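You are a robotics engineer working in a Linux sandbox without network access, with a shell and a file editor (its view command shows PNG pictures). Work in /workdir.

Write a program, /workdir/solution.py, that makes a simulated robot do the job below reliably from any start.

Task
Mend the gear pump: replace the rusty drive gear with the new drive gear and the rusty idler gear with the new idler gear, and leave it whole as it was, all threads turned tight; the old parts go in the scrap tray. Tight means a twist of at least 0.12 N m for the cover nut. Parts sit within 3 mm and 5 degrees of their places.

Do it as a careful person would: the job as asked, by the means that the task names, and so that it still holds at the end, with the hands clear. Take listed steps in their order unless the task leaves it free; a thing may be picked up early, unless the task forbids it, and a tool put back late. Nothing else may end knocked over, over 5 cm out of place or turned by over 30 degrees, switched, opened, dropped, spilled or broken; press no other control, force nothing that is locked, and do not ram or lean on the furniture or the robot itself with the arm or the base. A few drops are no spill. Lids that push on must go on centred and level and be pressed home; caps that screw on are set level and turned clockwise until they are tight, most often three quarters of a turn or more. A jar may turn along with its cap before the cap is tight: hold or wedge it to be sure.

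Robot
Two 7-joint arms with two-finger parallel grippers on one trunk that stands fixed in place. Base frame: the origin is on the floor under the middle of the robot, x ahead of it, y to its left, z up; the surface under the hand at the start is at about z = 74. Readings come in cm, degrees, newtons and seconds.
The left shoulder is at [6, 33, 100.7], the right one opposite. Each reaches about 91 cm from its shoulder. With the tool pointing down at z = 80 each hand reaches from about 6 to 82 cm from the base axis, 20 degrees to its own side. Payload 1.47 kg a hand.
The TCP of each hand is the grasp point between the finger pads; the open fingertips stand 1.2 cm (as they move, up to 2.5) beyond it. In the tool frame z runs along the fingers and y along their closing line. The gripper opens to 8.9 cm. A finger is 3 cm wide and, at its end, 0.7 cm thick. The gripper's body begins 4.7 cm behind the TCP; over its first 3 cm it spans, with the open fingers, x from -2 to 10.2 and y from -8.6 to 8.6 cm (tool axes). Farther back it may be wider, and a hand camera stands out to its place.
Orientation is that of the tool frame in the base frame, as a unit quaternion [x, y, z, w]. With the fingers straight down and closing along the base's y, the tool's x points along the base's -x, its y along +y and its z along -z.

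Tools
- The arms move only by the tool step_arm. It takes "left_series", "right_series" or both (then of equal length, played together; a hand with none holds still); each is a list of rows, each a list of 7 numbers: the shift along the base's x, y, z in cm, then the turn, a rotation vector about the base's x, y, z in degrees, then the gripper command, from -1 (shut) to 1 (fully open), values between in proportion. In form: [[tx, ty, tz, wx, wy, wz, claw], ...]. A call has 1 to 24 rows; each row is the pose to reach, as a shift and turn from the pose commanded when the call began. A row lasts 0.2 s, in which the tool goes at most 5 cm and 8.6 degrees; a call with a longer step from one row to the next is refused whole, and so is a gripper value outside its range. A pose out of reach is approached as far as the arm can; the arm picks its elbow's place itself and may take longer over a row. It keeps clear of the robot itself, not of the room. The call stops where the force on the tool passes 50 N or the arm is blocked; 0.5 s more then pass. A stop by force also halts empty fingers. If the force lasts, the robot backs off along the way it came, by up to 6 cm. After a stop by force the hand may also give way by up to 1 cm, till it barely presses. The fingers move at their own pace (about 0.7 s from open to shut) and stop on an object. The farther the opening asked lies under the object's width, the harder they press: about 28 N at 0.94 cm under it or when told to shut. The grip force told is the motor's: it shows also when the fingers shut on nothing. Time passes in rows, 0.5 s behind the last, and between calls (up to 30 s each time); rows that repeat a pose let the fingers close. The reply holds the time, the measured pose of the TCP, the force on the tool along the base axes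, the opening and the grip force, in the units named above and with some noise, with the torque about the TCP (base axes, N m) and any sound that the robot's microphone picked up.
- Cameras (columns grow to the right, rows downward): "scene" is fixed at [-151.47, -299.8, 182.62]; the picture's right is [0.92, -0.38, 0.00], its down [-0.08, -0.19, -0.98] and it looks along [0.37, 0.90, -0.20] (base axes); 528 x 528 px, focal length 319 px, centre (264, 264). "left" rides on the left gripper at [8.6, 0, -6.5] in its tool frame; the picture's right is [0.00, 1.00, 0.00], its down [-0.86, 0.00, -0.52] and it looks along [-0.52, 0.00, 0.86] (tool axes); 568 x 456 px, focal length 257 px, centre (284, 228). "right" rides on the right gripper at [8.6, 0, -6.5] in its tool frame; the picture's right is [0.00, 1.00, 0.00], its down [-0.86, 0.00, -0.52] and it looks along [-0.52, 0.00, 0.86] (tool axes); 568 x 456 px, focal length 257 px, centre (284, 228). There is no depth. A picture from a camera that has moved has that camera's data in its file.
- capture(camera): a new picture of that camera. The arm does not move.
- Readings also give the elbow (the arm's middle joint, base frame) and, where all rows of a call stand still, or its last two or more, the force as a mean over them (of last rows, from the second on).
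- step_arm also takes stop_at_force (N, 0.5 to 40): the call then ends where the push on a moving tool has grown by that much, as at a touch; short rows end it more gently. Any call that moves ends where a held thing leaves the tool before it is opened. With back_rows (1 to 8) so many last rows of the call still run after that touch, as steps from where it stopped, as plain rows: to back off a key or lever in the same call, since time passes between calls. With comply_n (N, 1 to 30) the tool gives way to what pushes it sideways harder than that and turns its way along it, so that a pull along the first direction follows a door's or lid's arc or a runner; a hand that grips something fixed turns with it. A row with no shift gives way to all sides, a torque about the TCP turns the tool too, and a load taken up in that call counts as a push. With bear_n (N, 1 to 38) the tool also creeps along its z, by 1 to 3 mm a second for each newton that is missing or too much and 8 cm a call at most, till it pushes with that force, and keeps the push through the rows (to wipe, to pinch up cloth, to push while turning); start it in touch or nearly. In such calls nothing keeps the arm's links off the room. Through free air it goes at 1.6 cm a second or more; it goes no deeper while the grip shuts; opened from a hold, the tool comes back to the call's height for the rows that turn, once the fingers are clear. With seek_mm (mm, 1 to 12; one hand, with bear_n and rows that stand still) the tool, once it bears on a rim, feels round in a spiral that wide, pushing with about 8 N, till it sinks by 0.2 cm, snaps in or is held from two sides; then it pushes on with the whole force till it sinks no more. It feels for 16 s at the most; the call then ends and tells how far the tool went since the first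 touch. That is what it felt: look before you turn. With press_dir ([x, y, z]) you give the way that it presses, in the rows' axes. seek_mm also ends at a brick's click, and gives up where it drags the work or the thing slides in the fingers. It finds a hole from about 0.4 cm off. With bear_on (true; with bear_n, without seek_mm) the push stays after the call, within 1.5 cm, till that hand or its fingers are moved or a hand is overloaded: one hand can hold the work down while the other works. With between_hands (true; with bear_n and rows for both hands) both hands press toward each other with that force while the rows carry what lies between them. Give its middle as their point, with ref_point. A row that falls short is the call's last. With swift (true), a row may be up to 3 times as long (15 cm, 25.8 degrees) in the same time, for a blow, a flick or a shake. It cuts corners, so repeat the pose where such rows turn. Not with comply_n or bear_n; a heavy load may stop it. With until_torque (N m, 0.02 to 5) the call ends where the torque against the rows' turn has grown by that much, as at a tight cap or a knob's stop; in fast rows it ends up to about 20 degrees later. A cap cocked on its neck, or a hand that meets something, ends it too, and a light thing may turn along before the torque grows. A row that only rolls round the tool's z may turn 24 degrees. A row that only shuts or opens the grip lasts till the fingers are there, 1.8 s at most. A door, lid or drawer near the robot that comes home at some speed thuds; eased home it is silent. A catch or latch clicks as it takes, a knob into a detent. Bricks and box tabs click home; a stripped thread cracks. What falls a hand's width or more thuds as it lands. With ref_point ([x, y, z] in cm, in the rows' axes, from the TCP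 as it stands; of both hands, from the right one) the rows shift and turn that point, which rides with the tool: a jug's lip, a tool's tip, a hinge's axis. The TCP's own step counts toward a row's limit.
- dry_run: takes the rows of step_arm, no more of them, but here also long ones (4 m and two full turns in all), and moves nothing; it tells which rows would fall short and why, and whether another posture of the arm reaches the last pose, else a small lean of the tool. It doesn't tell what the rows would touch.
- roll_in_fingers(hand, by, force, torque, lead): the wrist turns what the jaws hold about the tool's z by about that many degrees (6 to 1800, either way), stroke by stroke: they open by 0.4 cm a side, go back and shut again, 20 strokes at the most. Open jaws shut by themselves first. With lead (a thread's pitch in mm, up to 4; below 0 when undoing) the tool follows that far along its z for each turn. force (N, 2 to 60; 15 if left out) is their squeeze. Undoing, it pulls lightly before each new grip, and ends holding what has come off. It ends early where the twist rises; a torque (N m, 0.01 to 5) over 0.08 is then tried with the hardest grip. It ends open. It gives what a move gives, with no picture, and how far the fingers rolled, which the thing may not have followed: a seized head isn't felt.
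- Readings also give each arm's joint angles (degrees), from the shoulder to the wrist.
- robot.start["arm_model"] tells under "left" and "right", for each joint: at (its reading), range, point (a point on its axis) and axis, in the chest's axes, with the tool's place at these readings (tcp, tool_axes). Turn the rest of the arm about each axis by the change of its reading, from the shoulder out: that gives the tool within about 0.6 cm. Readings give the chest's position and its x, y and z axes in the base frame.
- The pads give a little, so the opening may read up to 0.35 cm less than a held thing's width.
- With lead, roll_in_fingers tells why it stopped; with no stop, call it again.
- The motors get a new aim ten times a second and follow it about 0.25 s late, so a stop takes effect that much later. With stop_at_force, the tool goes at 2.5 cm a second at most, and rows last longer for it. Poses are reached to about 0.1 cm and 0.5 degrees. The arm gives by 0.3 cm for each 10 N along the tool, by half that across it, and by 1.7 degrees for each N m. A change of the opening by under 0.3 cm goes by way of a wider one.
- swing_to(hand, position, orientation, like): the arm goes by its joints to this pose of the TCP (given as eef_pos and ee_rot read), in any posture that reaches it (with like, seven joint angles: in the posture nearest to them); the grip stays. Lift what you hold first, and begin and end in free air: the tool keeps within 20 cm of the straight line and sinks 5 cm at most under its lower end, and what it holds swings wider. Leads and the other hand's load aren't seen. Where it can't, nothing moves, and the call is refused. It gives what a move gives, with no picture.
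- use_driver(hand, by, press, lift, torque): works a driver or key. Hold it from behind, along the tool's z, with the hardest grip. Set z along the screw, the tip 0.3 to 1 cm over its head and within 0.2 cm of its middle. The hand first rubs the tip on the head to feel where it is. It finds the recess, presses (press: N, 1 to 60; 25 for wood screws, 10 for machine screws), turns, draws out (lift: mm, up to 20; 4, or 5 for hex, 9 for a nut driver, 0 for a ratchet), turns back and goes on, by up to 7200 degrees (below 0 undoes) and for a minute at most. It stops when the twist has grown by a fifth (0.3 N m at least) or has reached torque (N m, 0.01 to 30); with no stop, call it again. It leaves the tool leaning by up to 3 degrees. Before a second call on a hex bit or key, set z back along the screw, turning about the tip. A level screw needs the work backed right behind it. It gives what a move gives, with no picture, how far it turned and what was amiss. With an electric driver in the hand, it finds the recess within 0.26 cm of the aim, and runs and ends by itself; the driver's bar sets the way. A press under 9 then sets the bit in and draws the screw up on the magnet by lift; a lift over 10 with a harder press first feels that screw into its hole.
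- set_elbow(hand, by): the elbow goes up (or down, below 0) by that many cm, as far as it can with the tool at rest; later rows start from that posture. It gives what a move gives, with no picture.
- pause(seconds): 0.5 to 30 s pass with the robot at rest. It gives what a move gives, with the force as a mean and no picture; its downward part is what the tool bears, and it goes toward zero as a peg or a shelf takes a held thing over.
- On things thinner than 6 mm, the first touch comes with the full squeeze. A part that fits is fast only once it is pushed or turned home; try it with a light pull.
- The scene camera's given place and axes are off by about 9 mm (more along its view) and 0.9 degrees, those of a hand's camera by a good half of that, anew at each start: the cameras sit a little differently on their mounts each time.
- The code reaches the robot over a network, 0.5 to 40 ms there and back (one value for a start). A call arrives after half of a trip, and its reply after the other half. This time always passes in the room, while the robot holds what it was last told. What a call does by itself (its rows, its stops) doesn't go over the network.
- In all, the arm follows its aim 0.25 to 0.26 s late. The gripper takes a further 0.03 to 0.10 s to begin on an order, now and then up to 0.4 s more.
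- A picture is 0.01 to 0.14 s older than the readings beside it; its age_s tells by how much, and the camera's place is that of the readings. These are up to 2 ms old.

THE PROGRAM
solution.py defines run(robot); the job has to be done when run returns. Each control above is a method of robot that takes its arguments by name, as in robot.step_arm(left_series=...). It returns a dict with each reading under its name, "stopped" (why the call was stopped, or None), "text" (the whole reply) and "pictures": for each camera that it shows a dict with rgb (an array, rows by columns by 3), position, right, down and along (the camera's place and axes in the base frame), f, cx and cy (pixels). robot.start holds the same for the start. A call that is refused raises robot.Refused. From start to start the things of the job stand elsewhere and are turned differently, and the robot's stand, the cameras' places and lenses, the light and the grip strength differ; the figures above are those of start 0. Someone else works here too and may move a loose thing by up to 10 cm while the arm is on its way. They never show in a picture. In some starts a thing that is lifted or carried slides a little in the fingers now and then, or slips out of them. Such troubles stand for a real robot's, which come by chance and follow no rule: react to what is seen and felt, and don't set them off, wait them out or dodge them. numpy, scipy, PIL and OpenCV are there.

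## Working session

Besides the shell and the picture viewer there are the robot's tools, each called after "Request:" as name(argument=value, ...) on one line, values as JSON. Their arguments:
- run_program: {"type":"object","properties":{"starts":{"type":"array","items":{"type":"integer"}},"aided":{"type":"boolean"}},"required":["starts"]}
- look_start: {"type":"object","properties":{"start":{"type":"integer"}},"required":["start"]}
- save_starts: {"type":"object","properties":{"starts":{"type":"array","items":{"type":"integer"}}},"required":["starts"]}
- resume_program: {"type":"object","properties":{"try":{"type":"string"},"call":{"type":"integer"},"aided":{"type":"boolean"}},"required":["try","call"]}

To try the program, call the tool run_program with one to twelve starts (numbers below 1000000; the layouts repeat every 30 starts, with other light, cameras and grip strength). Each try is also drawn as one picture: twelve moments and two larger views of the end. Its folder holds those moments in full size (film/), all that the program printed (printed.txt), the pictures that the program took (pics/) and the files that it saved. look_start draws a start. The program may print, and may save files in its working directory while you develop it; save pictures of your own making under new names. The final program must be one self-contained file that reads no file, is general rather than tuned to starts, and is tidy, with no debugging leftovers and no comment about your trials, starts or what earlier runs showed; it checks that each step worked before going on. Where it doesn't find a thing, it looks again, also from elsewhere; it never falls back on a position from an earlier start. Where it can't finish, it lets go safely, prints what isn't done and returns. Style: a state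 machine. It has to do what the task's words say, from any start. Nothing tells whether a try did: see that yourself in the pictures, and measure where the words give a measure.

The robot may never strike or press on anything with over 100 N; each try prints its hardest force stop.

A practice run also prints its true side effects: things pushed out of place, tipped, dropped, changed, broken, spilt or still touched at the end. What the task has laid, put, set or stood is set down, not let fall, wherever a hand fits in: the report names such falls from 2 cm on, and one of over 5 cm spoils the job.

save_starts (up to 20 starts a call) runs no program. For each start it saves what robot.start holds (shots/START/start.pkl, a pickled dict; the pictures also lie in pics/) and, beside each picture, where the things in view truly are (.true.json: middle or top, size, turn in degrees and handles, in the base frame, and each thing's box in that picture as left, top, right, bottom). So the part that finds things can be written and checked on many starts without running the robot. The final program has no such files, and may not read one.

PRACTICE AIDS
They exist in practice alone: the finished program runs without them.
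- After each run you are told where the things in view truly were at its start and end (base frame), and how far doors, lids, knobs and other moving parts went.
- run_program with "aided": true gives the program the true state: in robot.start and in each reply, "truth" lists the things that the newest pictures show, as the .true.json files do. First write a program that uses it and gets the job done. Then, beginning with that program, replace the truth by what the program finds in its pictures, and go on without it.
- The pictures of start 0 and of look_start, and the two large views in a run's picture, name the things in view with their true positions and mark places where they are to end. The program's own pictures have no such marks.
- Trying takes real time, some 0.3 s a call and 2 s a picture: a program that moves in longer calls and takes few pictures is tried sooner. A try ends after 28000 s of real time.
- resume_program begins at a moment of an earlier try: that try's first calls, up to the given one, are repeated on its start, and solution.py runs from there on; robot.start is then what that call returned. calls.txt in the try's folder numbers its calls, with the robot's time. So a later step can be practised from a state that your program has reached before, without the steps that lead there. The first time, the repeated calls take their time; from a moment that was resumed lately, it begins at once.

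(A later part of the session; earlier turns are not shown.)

Request:
run_program(starts=[7,18,9,12,13,14,16,17], aided=true)

```text
start 7: the program ran to its end; ended at 391 s after 207 calls; force stops 0; side effects: none; picture: runs/018_start7/film.png
truly, at the start (base frame, cm): new drive gear middle [61.2, 13.1, 78.7], turned 68.0 degrees; new idler gear middle [54.6, -24.4, 76.1], turned 96.0 degrees; wear plate middle [56.0, -1.5, 80.9], turned -90.0 degrees; pump cover middle [56.0, -1.5, 82.4], turned -90.0 degrees; cover nut middle [56.0, 4.3, 83.7], turned -90.0 degrees; cover nut middle [56.0, -7.3, 83.7], turned -90.0 degrees; rusty drive gear middle [56.0, 0.3, 80.3], turned -90.0 degrees; scrap top [43.7, -27.5, 74.4], turned -93.0 degrees; scrap tray middle [43.7, -27.5, 75.7], turned -93.0 degrees
truly, at the end (base frame, cm): new drive gear middle [61.2, 13.1, 78.7], turned 68.0 degrees; new idler gear middle [54.6, -24.4, 76.1], turned 96.0 degrees; wear plate middle [52.8, 16.0, 74.4], turned -137.0 degrees; pump cover middle [41.1, -1.1, 75.0], turned -90.0 degrees; cover nut middle [50.1, 19.9, 74.7], turned 30.0 degrees; cover nut middle [59.0, 26.1, 74.7], turned 90.0 degrees; rusty drive gear middle [56.0, 0.3, 80.3], turned -88.0 degrees; rusty idler gear middle [56.0, -3.3, 79.0], turned -76.0 degrees; scrap top [43.7, -27.5, 74.4], turned -93.0 degrees; scrap tray middle [43.7, -27.5, 75.7], turned -93.0 degrees
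t332.1 In set_aside: the wear plate slipped out of the fingers
t373.6 In set_aside: the wear plate slipped out of the fingers
t384.9 In pick_up: no hand has a clear way there
t384.9 In pick_up: no hand has a clear way there
t384.9 In pick_up: no hand has a clear way there
t384.9 In pick_up: no hand has a clear way there
t384.9 In pick_up: no hand has a clear way there
t384.9 In pick_up: no hand has a clear way there
t384.9 In pick_up: no hand has a clear way there
t391.4 Not done: wear plate to the bench; rusty drive gear to the tray; rusty idler gear to the tray; new drive gear to the pump; new idler gear to the pump; wear plate to the pump; pump cover to the pump; cover nut to the pump; cover nut to the pump.

start 18: the program ran to its end; ended at 700 s after 519 calls; force stops 0; side effects: none; picture: runs/018_start18/film.png
truly, at the start (base frame, cm): new drive gear middle [52.3, -18.9, 78.7], turned 111.0 degrees; new idler gear middle [67.1, -16.1, 76.1], turned 92.0 degrees; wear plate middle [51.0, 8.5, 80.9], turned -90.0 degrees; pump cover middle [51.0, 8.5, 82.4], turned -90.0 degrees; cover nut middle [51.0, 14.3, 83.7], turned -90.0 degrees; cover nut middle [51.0, 2.7, 83.7], turned -90.0 degrees; rusty drive gear middle [51.0, 10.3, 80.3], turned -90.0 degrees; scrap top [40.0, -17.5, 74.4], turned -90.0 degrees; scrap tray middle [40.0, -17.5, 75.7], turned -90.0 degrees; leaflet middle [72.5, 14.9, 87.3], turned -94.0 degrees
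truly, at the end (base frame, cm): new drive gear middle [52.3, -18.9, 78.7], turned 111.0 degrees; new idler gear middle [67.1, -16.1, 76.1], turned 92.0 degrees; wear plate middle [51.0, 8.5, 80.9], turned -90.0 degrees; pump cover middle [51.0, 8.5, 82.4], turned -90.0 degrees; cover nut middle [61.5, 9.7, 74.7], turned -44.0 degrees; cover nut middle [51.0, 2.7, 83.7], turned -90.0 degrees; rusty drive gear middle [51.0, 10.3, 80.3], turned -90.0 degrees; scrap top [40.0, -17.5, 74.4], turned -90.0 degrees; scrap tray middle [40.0, -17.5, 75.7], turned -90.0 degrees
t204.5 In set_aside: the cover nut slipped out of the fingers
t312.4 In hunt: the cover nut is not to be seen
t453.4 In hunt: the cover nut is not to be seen
t560.8 In hunt: the cover nut is not to be seen
t675.6 In hunt: the cover nut is not to be seen
t692.3 In pick_up: no hand has a clear way there
t692.3 In pick_up: no hand has a clear way there
t692.3 In pick_up: no hand has a clear way there
t692.3 In pick_up: no hand has a clear way there
t700.1 Not done: cover nut to the bench; cover nut to the bench; pump cover to the bench; wear plate to the bench; rusty drive gear to the tray; rusty idler gear to the tray; new drive gear to the pump; new idler gear to the pump; wear plate to the pump; pump cover to the pump; cover nut to the pump; cover nut to the pump.

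start 9: the program ran to its end; ended at 644 s after 397 calls; force stops 0; side effects: gp drive old was dropped, not set down; picture: runs/018_start9/film.png
truly, at the start (base frame, cm): new drive gear middle [62.7, -17.8, 78.7], turned -130.0 degrees; new idler gear middle [53.8, 1.3, 77.4], turned -179.0 degrees; wear plate middle [61.0, 8.5, 80.9], turned -90.0 degrees; pump cover middle [61.0, 8.5, 82.4], turned -90.0 degrees; cover nut middle [61.0, 14.3, 83.7], turned -90.0 degrees; cover nut middle [61.0, 2.7, 83.7], turned -90.0 degrees; rusty drive gear middle [61.0, 10.3, 80.3], turned -90.0 degrees; scrap top [50.0, -17.5, 74.4], turned -90.0 degrees; scrap tray middle [50.0, -17.5, 75.7], turned -90.0 degrees
truly, at the end (base frame, cm): new drive gear middle [62.9, -17.7, 78.7], turned -154.0 degrees; new idler gear middle [47.6, 7.9, 76.1], turned 87.0 degrees; wear plate middle [45.5, 36.5, 74.4], turned -60.0 degrees; pump cover middle [47.0, 17.0, 75.0], turned -90.0 degrees; rusty drive gear middle [56.2, -14.6, 76.3], turned 102.0 degrees; rusty idler gear middle [61.0, 6.7, 79.0], turned -75.0 degrees; scrap top [52.3, -18.1, 74.4], turned -95.0 degrees; scrap tray middle [52.3, -18.1, 75.7], turned -95.0 degrees
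t187.5 In set_aside: the cover nut slipped out of the fingers
t366.1 In set_aside: the wear plate slipped out of the fingers
t402.0 In set_aside: the wear plate slipped out of the fingers
t452.4 In scrap: the rusty drive gear slipped out of the fingers
t509.7 In scrap: the rusty drive gear slipped out of the fingers
t590.0 In pick_up: the fingers met something on their way down
t597.1 In pick_up: the fingers met something on their way down
t604.2 In pick_up: the fingers met something on their way down
t611.2 In pick_up: the fingers met something on their way down
t618.4 In pick_up: the fingers met something on their way down
t625.6 In pick_up: the fingers met something on their way down
t639.4 In pick_up: the fingers met something on their way down
t643.7 Not done: rusty drive gear to the tray; rusty idler gear to the tray; new drive gear to the pump; new idler gear to the pump; wear plate to the pump; pump cover to the pump; cover nut to the pump; cover nut to the pump.

start 12: the program ran to its end; ended at 288 s after 144 calls; force stops 0; side effects: none; picture: runs/018_start12/film.png
truly, at the start (base frame, cm): new drive gear middle [45.8, 2.7, 78.7], turned 38.0 degrees; new idler gear middle [68.3, -2.8, 77.4], turned -159.0 degrees; wear plate middle [56.0, 3.5, 80.9], turned -90.0 degrees; pump cover middle [56.0, 3.5, 82.4], turned -90.0 degrees; cover nut middle [56.0, 9.3, 83.7], turned -90.0 degrees; cover nut middle [56.0, -2.3, 83.7], turned -90.0 degrees; rusty drive gear middle [56.0, 5.3, 80.3], turned -90.0 degrees; scrap top [45.0, -22.5, 74.4], turned -90.0 degrees; scrap tray middle [45.0, -22.5, 75.7], turned -90.0 degrees
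truly, at the end (base frame, cm): new drive gear middle [45.8, 2.7, 78.7], turned 38.0 degrees; new idler gear middle [68.3, -2.8, 77.4], turned -159.0 degrees; wear plate middle [56.0, 3.5, 80.9], turned -90.0 degrees; pump cover middle [56.0, 3.5, 82.4], turned -90.0 degrees; cover nut middle [56.0, 21.5, 74.7], turned 30.0 degrees; cover nut middle [72.2, 3.6, 74.7], turned -114.0 degrees; rusty drive gear middle [56.0, 5.3, 80.3], turned -90.0 degrees; scrap top [45.0, -22.5, 74.4], turned -90.0 degrees; scrap tray middle [45.0, -22.5, 75.7], turned -90.0 degrees
t268.3 In set_aside: the cover nut slipped out of the fingers
t278.2 In pick_up: no hand has a clear way there
t278.2 In pick_up: no hand has a clear way there
t278.2 In pick_up: no hand has a clear way there
t278.2 In pick_up: no hand has a clear way there
t278.2 In pick_up: no hand has a clear way there
t278.2 In pick_up: no hand has a clear way there
t278.2 In pick_up: no hand has a clear way there
t278.2 In pick_up: no hand has a clear way there
t288.4 Not done: cover nut to the bench; pump cover to the bench; wear plate to the bench; rusty drive gear to the tray; rusty idler gear to the tray; new drive gear to the pump; new idler gear to the pump; wear plate to the pump; pump cover to the pump; cover nut to the pump; cover nut to the pump.

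start 13: the program ran to its end; ended at 1729 s after 1161 calls; force stops 0; side effects: gp idler old was dropped, not set down; picture: runs/018_start13/film.png
truly, at the start (base frame, cm): new drive gear middle [52.9, -4.0, 78.7], turned 124.0 degrees; new idler gear middle [36.3, 7.3, 77.4], turned -166.0 degrees; wear plate middle [46.0, 3.5, 80.9], turned -90.0 degrees; pump cover middle [46.0, 3.5, 82.4], turned -90.0 degrees; cover nut middle [46.0, 9.3, 83.7], turned -90.0 degrees; cover nut middle [46.0, -2.3, 83.7], turned -90.0 degrees; rusty drive gear middle [46.0, 5.3, 80.3], turned -90.0 degrees; scrap top [35.0, -22.5, 74.4], turned -90.0 degrees; scrap tray middle [35.0, -22.5, 75.7], turned -90.0 degrees; leaflet middle [71.2, 4.9, 87.3], turned -80.0 degrees
truly, at the end (base frame, cm): new drive gear middle [46.0, 5.3, 80.3], turned 70.0 degrees; wear plate middle [45.9, 3.6, 80.9], turned -90.0 degrees; pump cover middle [46.0, 3.5, 82.4], turned -90.0 degrees; cover nut middle [46.0, 9.3, 83.7], turned 43.0 degrees; cover nut middle [46.0, -2.3, 83.7], turned 15.0 degrees; rusty drive gear middle [32.5, -22.8, 76.4], turned -136.0 degrees; rusty idler gear middle [38.0, -16.3, 76.4], turned 135.0 degrees; scrap top [35.0, -22.4, 74.4], turned -90.0 degrees; scrap tray middle [35.0, -22.4, 75.7], turned -90.0 degrees
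t265.5 In set_aside: the cover nut slipped out of the fingers
t301.7 In set_aside: the cover nut slipped out of the fingers
t328.1 In pick_up: the cover nut is not where it was
t412.5 In set_aside: the wear plate slipped out of the fingers
t452.0 In set_aside: the wear plate did not come to rest where it should
t491.9 In scrap: the rusty drive gear slipped out of the fingers
t541.0 In pick_up: the fingers met something on their way down
t548.2 In pick_up: the fingers met something on their way down
t551.7 In pick_up: the rusty drive gear is not where it was
t624.0 In scrap: the rusty idler gear slipped out of the fingers
t831.0 In hunt: the rusty idler gear is not to be seen
t1060.1 In pick_up: the new drive gear is not where it was
t1125.9 In mount: the new drive gear slipped out of the fingers
t1250.2 In pick_up: the new idler gear is not where it was
t1292.0 In mount: the new idler gear slipped out of the fingers
t1324.0 In mount: the new idler gear slipped out of the fingers
t1372.7 In pick_up: the fingers shut to 0.0 cm on the new idler gear, not to 1.4
t1454.9 In mount: the wear plate slipped out of the fingers
t1729.4 Not done: rusty idler gear to the tray.

start 14: the program ran to its end; ended at 757 s after 460 calls; force stops 0; side effects: none; picture: runs/018_start14/film.png
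truly, at the start (base frame, cm): new drive gear middle [66.0, -17.3, 78.7], turned 58.0 degrees; new idler gear middle [39.3, 10.3, 77.4], turned 69.0 degrees; wear plate middle [51.0, 8.5, 80.9], turned -90.0 degrees; pump cover middle [51.0, 8.5, 82.4], turned -90.0 degrees; cover nut middle [51.0, 14.3, 83.7], turned -90.0 degrees; cover nut middle [51.0, 2.7, 83.7], turned -90.0 degrees; rusty drive gear middle [51.0, 10.3, 80.3], turned -90.0 degrees; scrap top [40.0, -17.5, 74.4], turned -90.0 degrees; scrap tray middle [40.0, -17.5, 75.7], turned -90.0 degrees
truly, at the end (base frame, cm): new drive gear middle [51.0, 10.3, 80.3], turned 90.0 degrees; pump cover middle [51.0, 8.6, 82.4], turned -90.0 degrees; cover nut middle [51.0, 14.3, 83.7], turned -7.0 degrees; cover nut middle [61.6, 21.6, 74.8], turned 36.0 degrees; rusty drive gear middle [38.1, -22.9, 76.5], turned 30.0 degrees; rusty idler gear middle [40.8, -17.2, 76.4], turned -153.0 degrees; scrap top [39.1, -21.6, 74.4], turned -97.0 degrees; scrap tray middle [39.1, -21.6, 75.7], turned -97.0 degrees
t183.8 In set_aside: the cover nut slipped out of the fingers
t395.1 In scrap: the rusty drive gear slipped out of the fingers
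t715.9 In mount: the cover nut slipped out of the fingers
t740.1 In mount: the cover nut slipped out of the fingers
t750.7 In pick_up: no hand has a clear way there
t753.0 In pick_up: no hand has a clear way there
t753.0 In pick_up: no hand has a clear way there
t753.0 In pick_up: no hand has a clear way there
t753.0 In pick_up: no hand has a clear way there
t753.0 In pick_up: no hand has a clear way there
t753.0 In pick_up: no hand has a clear way there
t756.7 Not done: cover nut to the pump.

start 16: the program ran to its end; ended at 642 s after 375 calls; force stops 0; side effects: gp idler is still touched; picture: runs/018_start16/film.png
truly, at the start (base frame, cm): new drive gear middle [56.7, 3.2, 78.7], turned -122.0 degrees; new idler gear middle [38.7, -1.4, 77.4], turned -135.0 degrees; wear plate middle [46.0, 3.5, 80.9], turned -90.0 degrees; pump cover middle [46.0, 3.5, 82.4], turned -90.0 degrees; cover nut middle [46.0, 9.3, 83.7], turned -90.0 degrees; cover nut middle [46.0, -2.3, 83.7], turned -90.0 degrees; rusty drive gear middle [46.0, 5.3, 80.3], turned -90.0 degrees; scrap top [35.0, -22.5, 74.4], turned -90.0 degrees; scrap tray middle [35.0, -22.5, 75.7], turned -90.0 degrees; leaflet middle [74.1, 10.1, 87.3], turned -92.0 degrees
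truly, at the end (base frame, cm): new drive gear middle [46.0, 5.3, 80.3], turned -151.0 degrees; wear plate middle [32.0, 9.5, 74.4], turned -120.0 degrees; pump cover middle [51.7, 30.5, 75.0], turned 0.0 degrees; cover nut middle [45.6, 21.3, 74.7], turned 89.0 degrees; cover nut middle [56.1, 20.1, 74.7], turned 90.0 degrees; rusty drive gear middle [34.7, -24.4, 76.5], turned 31.0 degrees; rusty idler gear middle [35.5, -17.7, 76.5], turned -60.0 degrees; scrap top [34.9, -22.5, 74.4], turned -90.0 degrees; scrap tray middle [34.9, -22.5, 75.7], turned -90.0 degrees
t291.2 In set_aside: the pump cover slipped out of the fingers
t399.5 In scrap: the rusty idler gear slipped out of the fingers
t423.7 In pick_up: the fingers shut to 2.7 cm on the rusty idler gear, not to 1.4
t434.2 In pick_up: the fingers shut to 2.2 cm on the rusty idler gear, not to 1.4
t437.8 In pick_up: the rusty idler gear is not where it was
t521.0 In mount: the new idler gear slipped out of the fingers
t531.6 In hunt: no hand has a clear way there
t610.0 In pick_up: no hand has a clear way there
t610.0 In pick_up: no hand has a clear way there
t610.0 In pick_up: no hand has a clear way there
t610.0 In pick_up: no hand has a clear way there
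t610.0 In pick_up: no hand has a clear way there
t610.0 In pick_up: no hand has a clear way there
t610.0 In pick_up: no hand has a clear way there
t641.6 Not done: new idler gear to the pump; wear plate to the pump; pump cover to the pump; cover nut to the pump; cover nut to the pump.

start 17: the program ran to its end; ended at 212 s after 124 calls; force stops 0; side effects: none; picture: runs/018_start17/film.png
truly, at the start (base frame, cm): new drive gear middle [67.7, 17.5, 78.7], turned -86.0 degrees; new idler gear middle [73.0, 4.8, 77.4], turned 104.0 degrees; wear plate middle [61.0, 3.5, 80.9], turned -90.0 degrees; pump cover middle [61.0, 3.5, 82.4], turned -90.0 degrees; cover nut middle [61.0, 9.3, 83.7], turned -90.0 degrees; cover nut middle [61.0, -2.3, 83.7], turned -90.0 degrees; rusty drive gear middle [61.0, 5.3, 80.3], turned -90.0 degrees; scrap top [50.0, -22.5, 74.4], turned -90.0 degrees; scrap tray middle [50.0, -22.5, 75.7], turned -90.0 degrees
truly, at the end (base frame, cm): new drive gear middle [67.7, 17.5, 78.7], turned -86.0 degrees; new idler gear middle [73.0, 4.8, 77.4], turned 104.0 degrees; wear plate middle [61.0, 3.5, 80.9], turned -90.0 degrees; pump cover middle [61.0, 3.5, 82.4], turned -90.0 degrees; cover nut middle [61.0, -2.3, 83.7], turned -90.0 degrees; rusty drive gear middle [61.0, 5.3, 80.3], turned -90.0 degrees; scrap top [50.0, -22.5, 74.4], turned -90.0 degrees; scrap tray middle [50.0, -22.5, 75.7], turned -90.0 degrees
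t170.5 In unscrew: the fingers shut to 0.0 cm on the cover nut, not to 1.7
t191.3 In set_aside: the cover nut slipped out of the fingers
t203.1 In pick_up: no hand has a clear way there
t203.1 In pick_up: no hand has a clear way there
t203.1 In pick_up: no hand has a clear way there
t203.1 In pick_up: no hand has a clear way there
t203.1 In pick_up: no hand has a clear way there
t203.1 In pick_up: no hand has a clear way there
t203.1 In pick_up: no hand has a clear way there
t211.9 Not done: cover nut to the bench; cover nut to the bench; pump cover to the bench; wear plate to the bench; rusty drive gear to the tray; rusty idler gear to the tray; new drive gear to the pump; new idler gear to the pump; wear plate to the pump; pump cover to the pump; cover nut to the pump; cover nut to the pump.
```

```bash
cd /workdir/runs; for s in 7 12 14 17 18; do echo "=== $s"; grep -E "INJECT|FIND_FIX|EXAMINE|FIND_NUT|FIND_FLAT|STRANGERS|  dry|PRINT" 018_start$s/log.txt | grep -v "no hand has" | awk '!/  dry/ || c++<3' | cut -c1-215 | sed -n '3,$p' | grep -v "new drive gear" | head -24; done
```

```text
=== 7
[ 46 t  57.5 r  98]   FIND_FIXTURE leaflet [71.06 -7.09 74.06] [  3.5 -62.9   5.8] 0.60 4.9s
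[ 46 t  57.5 r  99]   STRANGERS [[61.5, 13.5], [54.0, -24.5], [64.5, 23.0]] 0.6s
[ 73 t  98.3 r 155]   EXAMINE [ 54.   -24.5   74.06] 2.5 True [('new idler gear', 'loose')]
[162 t 329.1 r 522] INJECT wear plate row 0 of 7
[164 t 332.1 r 525] PRINT In set_aside: the wear plate slipped out of the fingers
[178 t 342.4 r 542]   FIND_FLAT [47.6  -7.96 74.06] [ 0.  -0.   8.3] 0.10 TRUE [56.0, -1.6, 83.3] y-90.0 t11 6.4s
[178 t 342.4 r 551]   EXAMINE [55.99 -1.45 74.06] 4.0 True [('wear plate', 'loose')]
[188 t 369.3 r 578] INJECT wear plate row 7 of 12
[190 t 373.6 r 583] PRINT In set_aside: the wear plate slipped out of the fingers
[204 t 384.9 r 600]   FIND_FLAT [52.79 16.01 74.03] [  0.   -0.  132.7] 0.67 TRUE [52.8, 16.0, 74.4] y-137.0 t0 2.2s
[204 t 384.9 r 600]   EXAMINE [52.96 15.18 74.06] 4.0 True [('wear plate', 'loose')]
=== 12
[ 44 t  52.1 r 102]   FIND_FIXTURE leaflet [74.41 11.28 74.05] [ -0.2 -63.   -0.3] 0.57 8.1s
[ 44 t  52.1 r 103]   STRANGERS [[46.0, 3.0], [68.5, -3.0]] 1.7s
[ 68 t  87.4 r 144]   EXAMINE [68.5  -3.   74.06] 2.5 True [('new idler gear', 'loose')]
[127 t 264.2 r 421] INJECT cover nut row 3 of 11
[129 t 268.3 r 425] PRINT In set_aside: the cover nut slipped out of the fingers
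[142 t 278.2 r 440]   FIND_NUT [57.4   4.27 74.91] [69.2 69.4 69.4] 0.69 TRUE [56.0, 21.5, 74.7] y30.0 t0 | [72.2, 3.6, 74.7] y-114.0 t0 0.9s
[142 t 278.2 r 441]   FIND_NUT [59.51  8.27 75.91] [69.7 68.7 68.7] 0.29 TRUE [56.0, 21.5, 74.7] y30.0 t0 | [72.2, 3.6, 74.7] y-114.0 t0 0.7s
[142 t 278.2 r 442]   FIND_NUT [56.1   5.46 82.96] [-0.   0.  18.3] 0.29 TRUE [56.0, 21.5, 74.7] y30.0 t0 | [72.2, 3.6, 74.7] y-114.0 t0 1.3s
[142 t 278.2 r 445]   EXAMINE [57.12  5.91 74.06] 4.0 True [('cover nut', 'loose')]
=== 14
[ 48 t  59.4 r 103]   FIND_FIXTURE leaflet [73.31  4.33 74.08] [ -3.5 -62.9  -5.7] 0.53 8.3s
[ 48 t  59.4 r 104]   STRANGERS [[39.0, 10.5], [66.5, -17.5], [25.0, -21.5], [24.5, -29.0], [25.0, -3.0], [25.5, -40.5], [25.0, 12.5], [91.5, 37.0], [26.0, 26.5], [75.5, -34.0], [79.0, -28.5], [73.0, 15.0]] 0.7s
[ 99 t 180.3 r 263] INJECT cover nut row 1 of 8
[101 t 183.8 r 265] PRINT In set_aside: the cover nut slipped out of the fingers
[114 t 193.6 r 280]   FIND_NUT [54.05 15.64 74.93] [  7. 124. 124.] 0.34 TRUE [51.0, 14.3, 84.6] y98.0 t0 | [51.0, 2.7, 83.7] y-90.0 t0 0.8s
[114 t 193.6 r 281]   FIND_NUT [54.41 13.63 75.93] [69.2 69.4 69.4] 0.35 TRUE [51.0, 14.3, 84.6] y98.0 t0 | [51.0, 2.7, 83.7] y-90.0 t0 0.7s
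[114 t 193.6 r 282]   FIND_NUT [51.05 10.44 82.98] [ 0.  -0.  27.1] 0.29 TRUE [51.0, 14.3, 84.6] y98.0 t0 | [51.0, 2.7, 83.7] y-90.0 t0 1.3s
[114 t 193.6 r 285]   EXAMINE [50.98 14.36 74.08] 4.0 True [('cover nut', 'stud')]
[206 t 389.7 r 572] INJECT rusty drive gear row 8 of 12
[208 t 395.1 r 579] PRINT In scrap: the rusty drive gear slipped out of the fingers
[222 t 408.2 r 599]   EXAMINE [44.22 -8.86 74.08] 4.0 False [('rusty drive gear', 'lost')]
[222 t 408.2 r 599]   STRANGERS [[34.5, -6.0], [25.0, 3.5], [42.0, -32.5], [71.0, 25.0], [50.0, 21.0], [31.0, -31.0], [34.0, -26.0], [60.0, 18.0], [88.5, -28.5], [36.5, -49.0], [82.0, -26.0]] 0.1s
[234 t 422.6 r 615]   EXAMINE [34.5  -6.   74.08] 2.5 True [('rusty drive gear', 'loose')]
[258 t 455.7 r 665]   FIND_FIXTURE tray [ 39.12 -21.44  74.02] [ 0.  -0.  -5.9] 0.56 1.3s
[418 t 713.5 r1040] INJECT cover nut row 0 of 9
[420 t 715.9 r1042] PRINT In mount: the cover nut slipped out of the fingers
[433 t 726.2 r1056]   FIND_NUT [61.94 24.38 74.07] [ 0. -0.  6.] 0.67 TRUE [51.0, 14.3, 83.7] y-7.0 t0 | [61.9, 24.4, 74.7] y95.0 t0 1.4s
[433 t 726.2 r1056]   EXAMINE [62.02 24.36 74.08] 4.0 True [('cover nut', 'loose')]
[442 t 737.1 r1067] INJECT cover nut row 3 of 9
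[444 t 740.1 r1071] PRINT In mount: the cover nut slipped out of the fingers
[457 t 750.7 r1085]   FIND_NUT [61.4  22.37 74.92] [89.5 11.1 11.1] 0.53 TRUE [51.0, 14.3, 83.7] y-7.0 t0 | [61.6, 21.6, 74.8] y36.0 t90 1.5s
[457 t 750.7 r1085]   EXAMINE [60.12 20.79 74.08] 4.0 True [('cover nut', 'loose')]
[460 t 756.7 r1091] PRINT Not done: cover nut to the pump.
=== 17
[ 44 t  54.8 r  82]   FIND_FIXTURE leaflet [81.73 14.11 74.12] [  4.6 -62.9   7.6] 0.57 2.9s
[ 44 t  54.8 r  83]   STRANGERS [[73.5, 5.0], [68.0, 17.5], [73.0, 49.0], [69.0, -42.0], [67.5, -38.0], [79.5, 17.5], [72.0, 29.5]] 1.0s
[ 95 t 170.5 r 247] PRINT In unscrew: the fingers shut to 0.0 cm on the cover nut, not to 1.7
[107 t 187.4 r 277] INJECT cover nut row 3 of 8
[109 t 191.3 r 281] PRINT In set_aside: the cover nut slipped out of the fingers
[122 t 203.1 r 296]   FIND_NUT [57.04  8.45 74.12] [ 0.   0.  28.3] 0.30 TRUE [68.7, 21.0, 74.8] y4.0 t90 | [61.0, -2.3, 83.7] y-90.0 t0 0.9s
[122 t 203.1 r 297]   FIND_NUT [60.87  9.04 75.97] [52.7 90.4 90.4] 0.47 TRUE [68.7, 21.0, 74.8] y4.0 t90 | [61.0, -2.3, 83.7] y-90.0 t0 0.7s
[122 t 203.1 r 298]   FIND_NUT [60.93  5.49 83.02] [ 0. -0. 34.] 0.24 TRUE [68.7, 21.0, 74.8] y4.0 t90 | [61.0, -2.3, 83.7] y-90.0 t0 1.3s
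[122 t 203.1 r 301]   EXAMINE [60.96  9.3  74.12] 4.0 True [('cover nut', 'loose')]
=== 18
[ 46 t  57.0 r  97]   FIND_FIXTURE leaflet [63.03 15.34 74.07] [ -1.9 -63.   -3.1] 0.57 5.5s
[ 46 t  57.0 r  98]   STRANGERS [[68.5, -16.0], [57.5, -6.5], [52.0, -19.0], [91.5, -11.5], [33.0, -46.5], [63.0, 30.0]] 0.5s
[113 t 201.1 r 302] INJECT cover nut row 1 of 8
[115 t 204.5 r 304] PRINT In set_aside: the cover nut slipped out of the fingers
[128 t 215.8 r 319]   FIND_NUT [46.93 13.5  74.08] [-0.  -0.  20.7] 0.27 TRUE [61.5, 9.7, 74.7] y-44.0 t180 | [51.0, 2.7, 83.7] y-90.0 t0 0.8s
[128 t 215.8 r 320]   FIND_NUT [54.43 13.   75.93] [69.  69.7 69.7] 0.34 TRUE [61.5, 9.7, 74.7] y-44.0 t180 | [51.0, 2.7, 83.7] y-90.0 t0 0.7s
[128 t 215.8 r 321]   FIND_NUT [51.02 10.32 82.98] [ 0.  -0.  29.6] 0.29 TRUE [61.5, 9.7, 74.7] y-44.0 t180 | [51.0, 2.7, 83.7] y-90.0 t0 1.3s
[128 t 215.8 r 324]   EXAMINE [50.97 14.29 74.08] 4.0 False [('cover nut', 'lost')]
[128 t 215.8 r 324]   STRANGERS [[57.5, -7.0]] 0.2s
[140 t 230.9 r 345]   FIND_NUT [55.35 -5.54 74.93] [71.1 66.4 66.4] 0.28 TRUE [61.5, 9.7, 74.7] y-44.0 t180 | [51.0, 2.7, 83.7] y-90.0 t0 1.0s
[140 t 230.9 r 345]   EXAMINE [57.5  -7.   74.08] 2.5 False [('cover nut', 'lost')]
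[152 t 240.8 r 361]   FIND_NUT [43.23  7.74 74.08] [ 0.   0.  20.9] 0.04 TRUE [61.5, 9.7, 74.7] y-44.0 t180 | [51.0, 2.7, 83.7] y-90.0 t0 0.6s
[152 t 240.8 r 361]   FIND_NUT [43.    7.99 75.93] [90.  1.  1.] 0.05 TRUE [61.5, 9.7, 74.7] y-44.0 t180 | [51.0, 2.7, 83.7] y-90.0 t0 0.6s
[152 t 240.8 r 365]   FIND_NUT [50.99  2.69 82.99] [-0.   0.   2.1] 0.64 TRUE [61.5, 9.7, 74.7] y-44.0 t180 | [51.0, 2.7, 83.7] y-90.0 t0 3.7s
[152 t 240.8 r 368]   EXAMINE [50.98  8.5  74.08] 8.0 False [('cover nut', 'lost')]
[166 t 263.7 r 398]   FIND_NUT [ 44.49 -22.84  74.83] [69.4 69.  69. ] 0.24 TRUE [61.5, 9.7, 74.7] y-44.0 t180 | [51.0, 2.7, 83.7] y-90.0 t0 3.4s
[166 t 263.7 r 402]   FIND_NUT [ 34.12 -20.16  75.23] [68.9 69.8 69.8] 0.22 TRUE [61.5, 9.7, 74.7] y-44.0 t180 | [51.0, 2.7, 83.7] y-90.0 t0 3.9s
[166 t 263.7 r 402]   EXAMINE [ 39.95 -17.44  73.98] 8.0 False [('cover nut', 'lost')]
[194 t 301.4 r 449]   STRANGERS [[57.0, -7.0], [91.5, -12.0], [85.5, -10.5], [91.5, -7.0]] 0.3s
[206 t 312.4 r 466]   FIND_NUT [57.85 -5.38 74.93] [  6.8 124.1 124.1] 0.27 TRUE [61.5, 9.7, 74.7] y-44.0 t180 | [51.0, 2.7, 83.7] y-90.0 t0 1.0s
[206 t 312.4 r 466]   EXAMINE [57.   -7.   74.08] 2.5 False [('cover nut', 'lost')]
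[206 t 312.4 r 466] PRINT In hunt: the cover nut is not to be seen
[220 t 329.0 r 489]   FIND_NUT [53.93 15.6  74.93] [   0.2 -127.2 -127.2] 0.37 TRUE [61.5, 9.7, 74.7] y-44.0 t180 | [51.0, 2.7, 83.7] y-90.0 t0 1.1s
[220 t 329.0 r 490]   FIND_NUT [47.08 13.52 75.08] [ 0.   0.  26.9] 0.30 TRUE [61.5, 9.7, 74.7] y-44.0 t180 | [51.0, 2.7, 83.7] y-90.0 t0 0.8s
```

```bash
cd /workdir/runs; for s in 9 13 16; do echo "=== $s"; grep -E "INJECT|EXAMINE|FIND_GEAR|STRANGERS|GRIP|PRINT|LOOKS_R" 018_start$s/log.txt | sed -n '/INJECT rusty/,$p' | grep -v "no hand has" | cut -c1-190 | head -$([ $s = 13 ] && echo 48 || echo 34); done
```

```text
=== 9
[250 t 448.3 r 643] INJECT rusty drive gear row 4 of 11
[252 t 452.4 r 647] PRINT In scrap: the rusty drive gear slipped out of the fingers
[265 t 463.1 r 664]   FIND_GEAR drive [58.19  1.03 75.33] axis [-0.   -1.   -0.07] 0.18 TRUE [47.6, -2.7, 76.1] y49.0 t90 3.3s
[265 t 463.1 r 668]   FIND_GEAR idler [61.29  5.44 77.07] axis [-0.91 -0.26 -0.31] 0.14 TRUE [47.6, -2.7, 76.1] y49.0 t90 4.1s
[265 t 463.1 r 671]   FIND_GEAR idler [59.02  4.44 82.85] axis [-0.85 -0.34 -0.41] 0.21 TRUE [47.6, -2.7, 76.1] y49.0 t90 2.5s
[265 t 463.1 r 678]   EXAMINE [58.65  3.71 74.1 ] 4.0 False [('rusty drive gear', 'lost')]
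[265 t 463.1 r 678]   STRANGERS [[49.0, -3.0]] 0.1s
[277 t 488.5 r 704]   FIND_GEAR drive [48.3  -3.3  76.16] axis [-0.76  0.65 -0.  ] 0.35 TRUE [47.6, -2.7, 76.1] y49.0 t90 2.6s
[277 t 488.5 r 704]   LOOKS_RUSTY True 0.0s
[277 t 488.5 r 704]   EXAMINE [49.  -3.  74.1] 2.5 True [('rusty drive gear', 'loose')]
[280 t 494.9 r 710]   GRIP left width 1.4 mounts True lean in part 45 twist,lean -0.0 45.0 gaps 0.59
[289 t 505.6 r 725] INJECT rusty drive gear row 5 of 9
[291 t 509.7 r 729] PRINT In scrap: the rusty drive gear slipped out of the fingers
[304 t 520.9 r 745]   FIND_GEAR drive [47.5  -9.31 76.56] axis [ 0.98  0.06 -0.19] 0.19 TRUE [56.2, -14.6, 76.3] y102.0 t106 3.4s
[304 t 520.9 r 748]   FIND_GEAR idler [47.54 -9.03 76.68] axis [-0.98  0.11  0.18] 0.22 TRUE [56.2, -14.6, 76.3] y102.0 t106 2.8s
[304 t 520.9 r 748]   EXAMINE [ 49.13 -11.93  74.1 ] 4.0 False [('rusty drive gear', 'lost')]
[304 t 520.9 r 748]   STRANGERS [[58.5, -12.0], [47.0, 7.0]] 0.1s
[316 t 537.7 r 768]   FIND_GEAR idler [ 56.94 -10.5   76.31] axis [0.09 0.96 0.28] 0.30 TRUE [56.2, -14.6, 76.3] y102.0 t106 3.1s
[316 t 537.7 r 768]   EXAMINE [ 58.5 -12.   74.1] 2.5 False [('rusty drive gear', 'lost')]
[328 t 550.4 r 785]   FIND_GEAR idler [47.01  7.96 76.16] axis [-1.    0.04  0.08] 0.33 TRUE [56.2, -14.6, 76.3] y102.0 t106 2.3s
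[328 t 550.4 r 785]   EXAMINE [47.   7.  74.1] 2.5 False [('rusty drive gear', 'lost')]
[342 t 568.1 r 810]   FIND_GEAR drive [ 55.79 -15.36  76.61] axis [ 0.52  0.81 -0.29] 0.47 TRUE [56.2, -14.6, 76.3] y102.0 t106 5.3s
[342 t 568.1 r 814]   FIND_GEAR drive [ 55.8  -15.36  76.61] axis [ 0.52  0.81 -0.29] 0.47 TRUE [56.2, -14.6, 76.3] y102.0 t106 4.2s
[342 t 568.1 r 814]   LOOKS_RUSTY True 0.0s
[342 t 568.1 r 814]   EXAMINE [ 49.78 -17.44  74.02] 8.0 True [('rusty drive gear', 'loose')]
[346 t 585.3 r 827]   GRIP left width 4.0 mounts False lean in part 120 twist,lean 102.0 13.0 gaps 0.67
[350 t 590.0 r 832] PRINT In pick_up: the fingers met something on their way down
[353 t 592.7 r 835]   GRIP left width 4.0 mounts False lean in part 120 twist,lean 102.0 13.0 gaps 0.62
[357 t 597.1 r 840] PRINT In pick_up: the fingers met something on their way down
[360 t 599.6 r 842]   GRIP left width 4.0 mounts False lean in part 120 twist,lean 102.0 13.0 gaps 0.67
[364 t 604.2 r 847] PRINT In pick_up: the fingers met something on their way down
[367 t 606.9 r 850]   GRIP left width 4.0 mounts False lean in part 120 twist,lean 102.0 13.0 gaps 0.64
[371 t 611.2 r 855] PRINT In pick_up: the fingers met something on their way down
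[374 t 613.7 r 858]   GRIP left width 4.0 mounts False lean in part 120 twist,lean 102.0 13.0 gaps 0.63
=== 13
[312 t 488.2 r 765] INJECT rusty drive gear row 3 of 12
[314 t 491.9 r 768] PRINT In scrap: the rusty drive gear slipped out of the fingers
[327 t 502.6 r 784]   FIND_GEAR idler [46.73 -1.48 75.87] axis [-0.92  0.39  0.03] 0.21 TRUE [59.1, -5.8, 76.1] y161.0 t90 3.2s
[327 t 502.6 r 787]   FIND_GEAR idler [46.86 -1.27 77.43] axis [-0.92  0.38  0.03] 0.31 TRUE [59.1, -5.8, 76.1] y161.0 t90 3.1s
[327 t 502.6 r 791]   FIND_GEAR idler [45.66  0.49 82.86] axis [-0.8   0.27 -0.54] 0.22 TRUE [59.1, -5.8, 76.1] y161.0 t90 3.2s
[327 t 502.6 r 800]   EXAMINE [43.69 -1.39 74.2 ] 4.0 False [('rusty drive gear', 'lost')]
[327 t 502.6 r 800]   STRANGERS [[27.0, 3.5], [59.5, -8.0]] 0.1s
[340 t 532.2 r 832]   FIND_GEAR drive [58.87 -6.57 76.16] axis [ 0.3   0.96 -0.  ] 0.50 TRUE [59.1, -5.8, 76.1] y161.0 t90 2.4s
[340 t 532.2 r 832]   LOOKS_RUSTY True 0.0s
[340 t 532.2 r 832]   EXAMINE [59.5 -8.  74.2] 2.5 True [('rusty drive gear', 'loose')]
[342 t 536.7 r 836]   GRIP left width 1.4 mounts False lean in part 90 twist,lean 112.0 16.0 gaps 0.1
[346 t 541.0 r 842] PRINT In pick_up: the fingers met something on their way down
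[349 t 543.6 r 845]   GRIP left width 1.4 mounts False lean in part 90 twist,lean 112.0 16.0 gaps 0.1
[353 t 548.2 r 850] PRINT In pick_up: the fingers met something on their way down
[356 t 550.7 r 854]   GRIP left width 1.4 mounts False lean in part 90 twist,lean 112.0 16.0 gaps 0.1
[358 t 551.7 r 856] PRINT In pick_up: the rusty drive gear is not where it was
[371 t 564.9 r 873]   FIND_GEAR drive [61.23 -9.96 76.24] axis [-0.11 -0.99  0.01] 0.44 TRUE [56.5, -5.0, 76.1] y163.0 t90 2.4s
[371 t 564.9 r 873]   LOOKS_RUSTY False 0.0s
[371 t 564.9 r 873]   EXAMINE [58.88 -6.63 74.2 ] 4.0 False [('rusty drive gear', 'lost')]
[371 t 564.9 r 874]   STRANGERS [[56.5, -6.0], [61.0, -10.0], [26.5, -48.5], [27.0, -41.5], [27.0, 5.0]] 0.1s
[383 t 578.3 r 890]   FIND_GEAR drive [56.19 -5.77 76.19] axis [ 0.3   0.95 -0.  ] 0.48 TRUE [56.5, -5.0, 76.1] y163.0 t90 4.0s
[383 t 578.3 r 890]   LOOKS_RUSTY True 0.0s
[383 t 578.3 r 890]   EXAMINE [56.5 -6.  74.2] 2.5 True [('rusty drive gear', 'loose')]
[385 t 585.6 r 898]   GRIP left width 1.4 mounts False lean in part 90 twist,lean -67.0 3.0 gaps 0.1
[403 t 611.8 r 934]   GRIP left width 1.4 mounts True lean in part 0 twist,lean 23.0 0.0 gaps 0.33
[408 t 619.4 r 944] INJECT rusty idler gear row 4 of 10
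[410 t 624.0 r 948] PRINT In scrap: the rusty idler gear slipped out of the fingers
[423 t 634.4 r 962]   FIND_GEAR idler [43.93 -6.7  76.48] axis [0.   0.96 0.3 ] 0.24 TRUE [38.0, -16.3, 76.4] y135.0 t66 2.8s
[423 t 634.4 r 965]   FIND_GEAR idler [44.58 -7.01 77.48] axis [-0.   -0.96 -0.3 ] 0.22 TRUE [38.0, -16.3, 76.4] y135.0 t66 2.6s
[423 t 634.4 r 968]   FIND_GEAR idler [ 39.34 -12.29  82.8 ] axis [-0.    1.   -0.02] 0.23 TRUE [38.0, -16.3, 76.4] y135.0 t66 3.2s
[423 t 634.4 r 977]   EXAMINE [41.86 -8.88 74.2 ] 4.0 False [('rusty idler gear', 'lost')]
[423 t 634.4 r 977]   STRANGERS [[27.5, 2.5], [62.0, -12.5]] 0.2s
[435 t 660.4 r1012]   FIND_GEAR idler [27.25  3.27 76.28] axis [0.86 0.51 0.01] 0.43 TRUE [38.0, -16.3, 76.4] y135.0 t66 3.3s
[435 t 660.4 r1012]   LOOKS_RUSTY False 0.0s
[435 t 660.4 r1012]   EXAMINE [27.5  2.5 74.2] 2.5 False [('rusty idler gear', 'lost')]
[449 t 676.5 r1035]   FIND_GEAR drive [ 61.2  -10.02  76.24] axis [-0.11 -0.99  0.01] 0.40 TRUE [38.0, -16.3, 76.4] y135.0 t66 3.1s
[449 t 676.5 r1035]   EXAMINE [ 62.  -12.5  74.2] 2.5 False [('rusty idler gear', 'lost')]
[461 t 689.4 r1056]   FIND_GEAR idler [42.64  9.5  76.35] axis [-0.94 -0.08  0.32] 0.32 TRUE [38.0, -16.3, 76.4] y135.0 t66 6.0s
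[461 t 689.4 r1062]   FIND_GEAR idler [42.82  9.75 76.89] axis [-0.95 -0.08  0.32] 0.30 TRUE [38.0, -16.3, 76.4] y135.0 t66 5.6s
[461 t 689.4 r1067]   FIND_GEAR idler [45.09  2.74 82.96] axis [-0.94  0.01  0.33] 0.32 TRUE [38.0, -16.3, 76.4] y135.0 t66 5.6s
[461 t 689.4 r1078]   EXAMINE [45.99  3.56 74.2 ] 8.0 False [('rusty idler gear', 'lost')]
[478 t 737.0 r1122]   FIND_GEAR drive [ 33.09 -23.42  76.4 ] axis [-0.7   0.72  0.  ] 0.41 TRUE [38.0, -16.3, 76.4] y135.0 t66 4.8s
[478 t 737.0 r1126]   FIND_GEAR drive [ 33.09 -23.42  76.4 ] axis [-0.7   0.72  0.  ] 0.41 TRUE [38.0, -16.3, 76.4] y135.0 t66 4.1s
[478 t 737.0 r1126]   EXAMINE [ 34.98 -22.3   74.11] 8.0 False [('rusty idler gear', 'lost')]
[506 t 776.6 r1168]   STRANGERS [[61.5, -10.0], [26.0, 3.0], [87.0, 33.5], [81.5, 32.0], [87.0, 37.5], [83.0, 49.0]] 0.3s
[518 t 788.4 r1185]   FIND_GEAR drive [ 61.12 -10.08  76.29] axis [-0.13 -0.99  0.06] 0.37 TRUE [38.0, -16.3, 76.4] y135.0 t66 3.3s
[518 t 788.4 r1185]   EXAMINE [ 61.5 -10.   74.2] 2.5 False [('rusty idler gear', 'lost')]
[532 t 809.3 r1207]   FIND_GEAR idler [27.29  3.29 76.29] axis [0.86 0.51 0.01] 0.46 TRUE [38.0, -16.3, 76.4] y135.0 t66 3.2s
=== 16
[213 t 394.7 r 589] INJECT rusty idler gear row 6 of 10
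[215 t 399.5 r 593] PRINT In scrap: the rusty idler gear slipped out of the fingers
[228 t 410.8 r 608]   FIND_GEAR idler [ 37.61 -11.47  76.27] axis [ 0.58 -0.55 -0.6 ] 0.46 TRUE [37.3, -11.2, 76.5] y44.0 t126 2.4s
[228 t 410.8 r 608]   LOOKS_RUSTY True 0.0s
[228 t 410.8 r 608]   EXAMINE [ 40.12 -10.8   74.11] 4.0 True [('rusty idler gear', 'loose')]
[230 t 416.1 r 612]   GRIP left width 1.4 mounts False lean in part 120 twist,lean 17.0 12.0 gaps 0.21
[236 t 423.7 r 619] PRINT In pick_up: the fingers shut to 2.7 cm on the rusty idler gear, not to 1.4
[239 t 427.0 r 623]   GRIP left width 1.4 mounts False lean in part 120 twist,lean 2.0 16.0 gaps 0.21
[245 t 434.2 r 631] PRINT In pick_up: the fingers shut to 2.2 cm on the rusty idler gear, not to 1.4
[248 t 436.8 r 634]   GRIP left width 1.4 mounts False lean in part 120 twist,lean 2.0 13.0 gaps 0.21
[250 t 437.8 r 636] PRINT In pick_up: the rusty idler gear is not where it was
[263 t 448.6 r 654]   FIND_GEAR idler [ 39.73 -10.57  76.2 ] axis [ 0.05 -0.8  -0.6 ] 0.43 TRUE [39.7, -10.2, 76.5] y66.0 t126 3.1s
[263 t 448.6 r 657]   FIND_GEAR idler [ 39.72 -10.51  76.25] axis [ 0.04 -0.81 -0.59] 0.42 TRUE [39.7, -10.2, 76.5] y66.0 t126 3.0s
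[263 t 448.6 r 657]   LOOKS_RUSTY True 0.0s
[263 t 448.6 r 657]   EXAMINE [ 37.64 -11.36  74.11] 4.0 True [('rusty idler gear', 'loose')]
[266 t 461.2 r 669]   GRIP left width 4.0 mounts False lean in part 105 twist,lean 145.0 22.0 gaps 0.59
[284 t 487.4 r 700]   GRIP left width 1.4 mounts True lean in part 0 twist,lean 73.0 0.0 gaps 0.53
[302 t 511.1 r 730]   GRIP left width 1.4 mounts True lean in part 0 twist,lean 47.0 0.0 gaps 0.33
[309 t 517.9 r 738] INJECT new idler gear row 4 of 9
[311 t 521.0 r 742] PRINT In mount: the new idler gear slipped out of the fingers
[324 t 531.6 r 762]   FIND_GEAR idler [40.13 -2.64 75.8 ] axis [-1.    0.02  0.05] 0.18 TRUE [17.3, -3.5, 75.7] y-106.0 t72 2.8s
[324 t 531.6 r 764]   FIND_GEAR idler [40.26 -1.57 76.92] axis [-1.   -0.01  0.09] 0.21 TRUE [17.3, -3.5, 75.7] y-106.0 t72 2.8s
[324 t 531.6 r 767]   FIND_GEAR drive [42.36 -0.04 82.69] axis [-0.   -0.9   0.44] 0.21 TRUE [17.3, -3.5, 75.7] y-106.0 t72 2.9s
[324 t 531.6 r 775]   EXAMINE [38.7  -1.34 74.11] 4.0 False [('new idler gear', 'lost')]
[324 t 531.6 r 775]   STRANGERS [[86.0, -18.5], [79.5, -16.5], [77.0, -42.5]] 0.1s
[336 t 555.7 r 805]   FIND_GEAR idler [42.45 -2.88 76.12] axis [-0.01  0.83 -0.56] 0.20 TRUE [17.3, -3.5, 75.7] y-106.0 t72 3.5s
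[336 t 555.7 r 807]   FIND_GEAR idler [40.62 -2.98 77.05] axis [-0.96 -0.01  0.27] 0.19 TRUE [17.3, -3.5, 75.7] y-106.0 t72 2.5s
[336 t 555.7 r 810]   FIND_GEAR idler [42.24 -3.02 82.74] axis [ 0.96  0.   -0.27] 0.18 TRUE [17.3, -3.5, 75.7] y-106.0 t72 2.2s
[336 t 555.7 r 818]   EXAMINE [38.7  -1.34 74.11] 4.0 False [('new idler gear', 'lost')]
[336 t 555.7 r 818]   STRANGERS [[56.5, 48.5], [52.0, 39.5]] 0.1s
[348 t 581.6 r 847]   FIND_GEAR idler [52.   37.13 76.35] axis [-0.08 -0.87  0.49] 0.13 TRUE [17.3, -3.5, 75.7] y-108.0 t72 4.0s
[348 t 581.6 r 847]   EXAMINE [52.   39.5  74.11] 2.5 False [('new idler gear', 'lost')]
[361 t 595.2 r 866]   FIND_GEAR idler [55.58 46.25 76.34] axis [ 0.95 -0.03 -0.31] 0.10 TRUE [17.4, -3.5, 75.6] y-110.0 t72 2.8s
[361 t 595.2 r 866]   EXAMINE [56.5  48.5  74.11] 2.5 False [('new idler gear', 'lost')]
```

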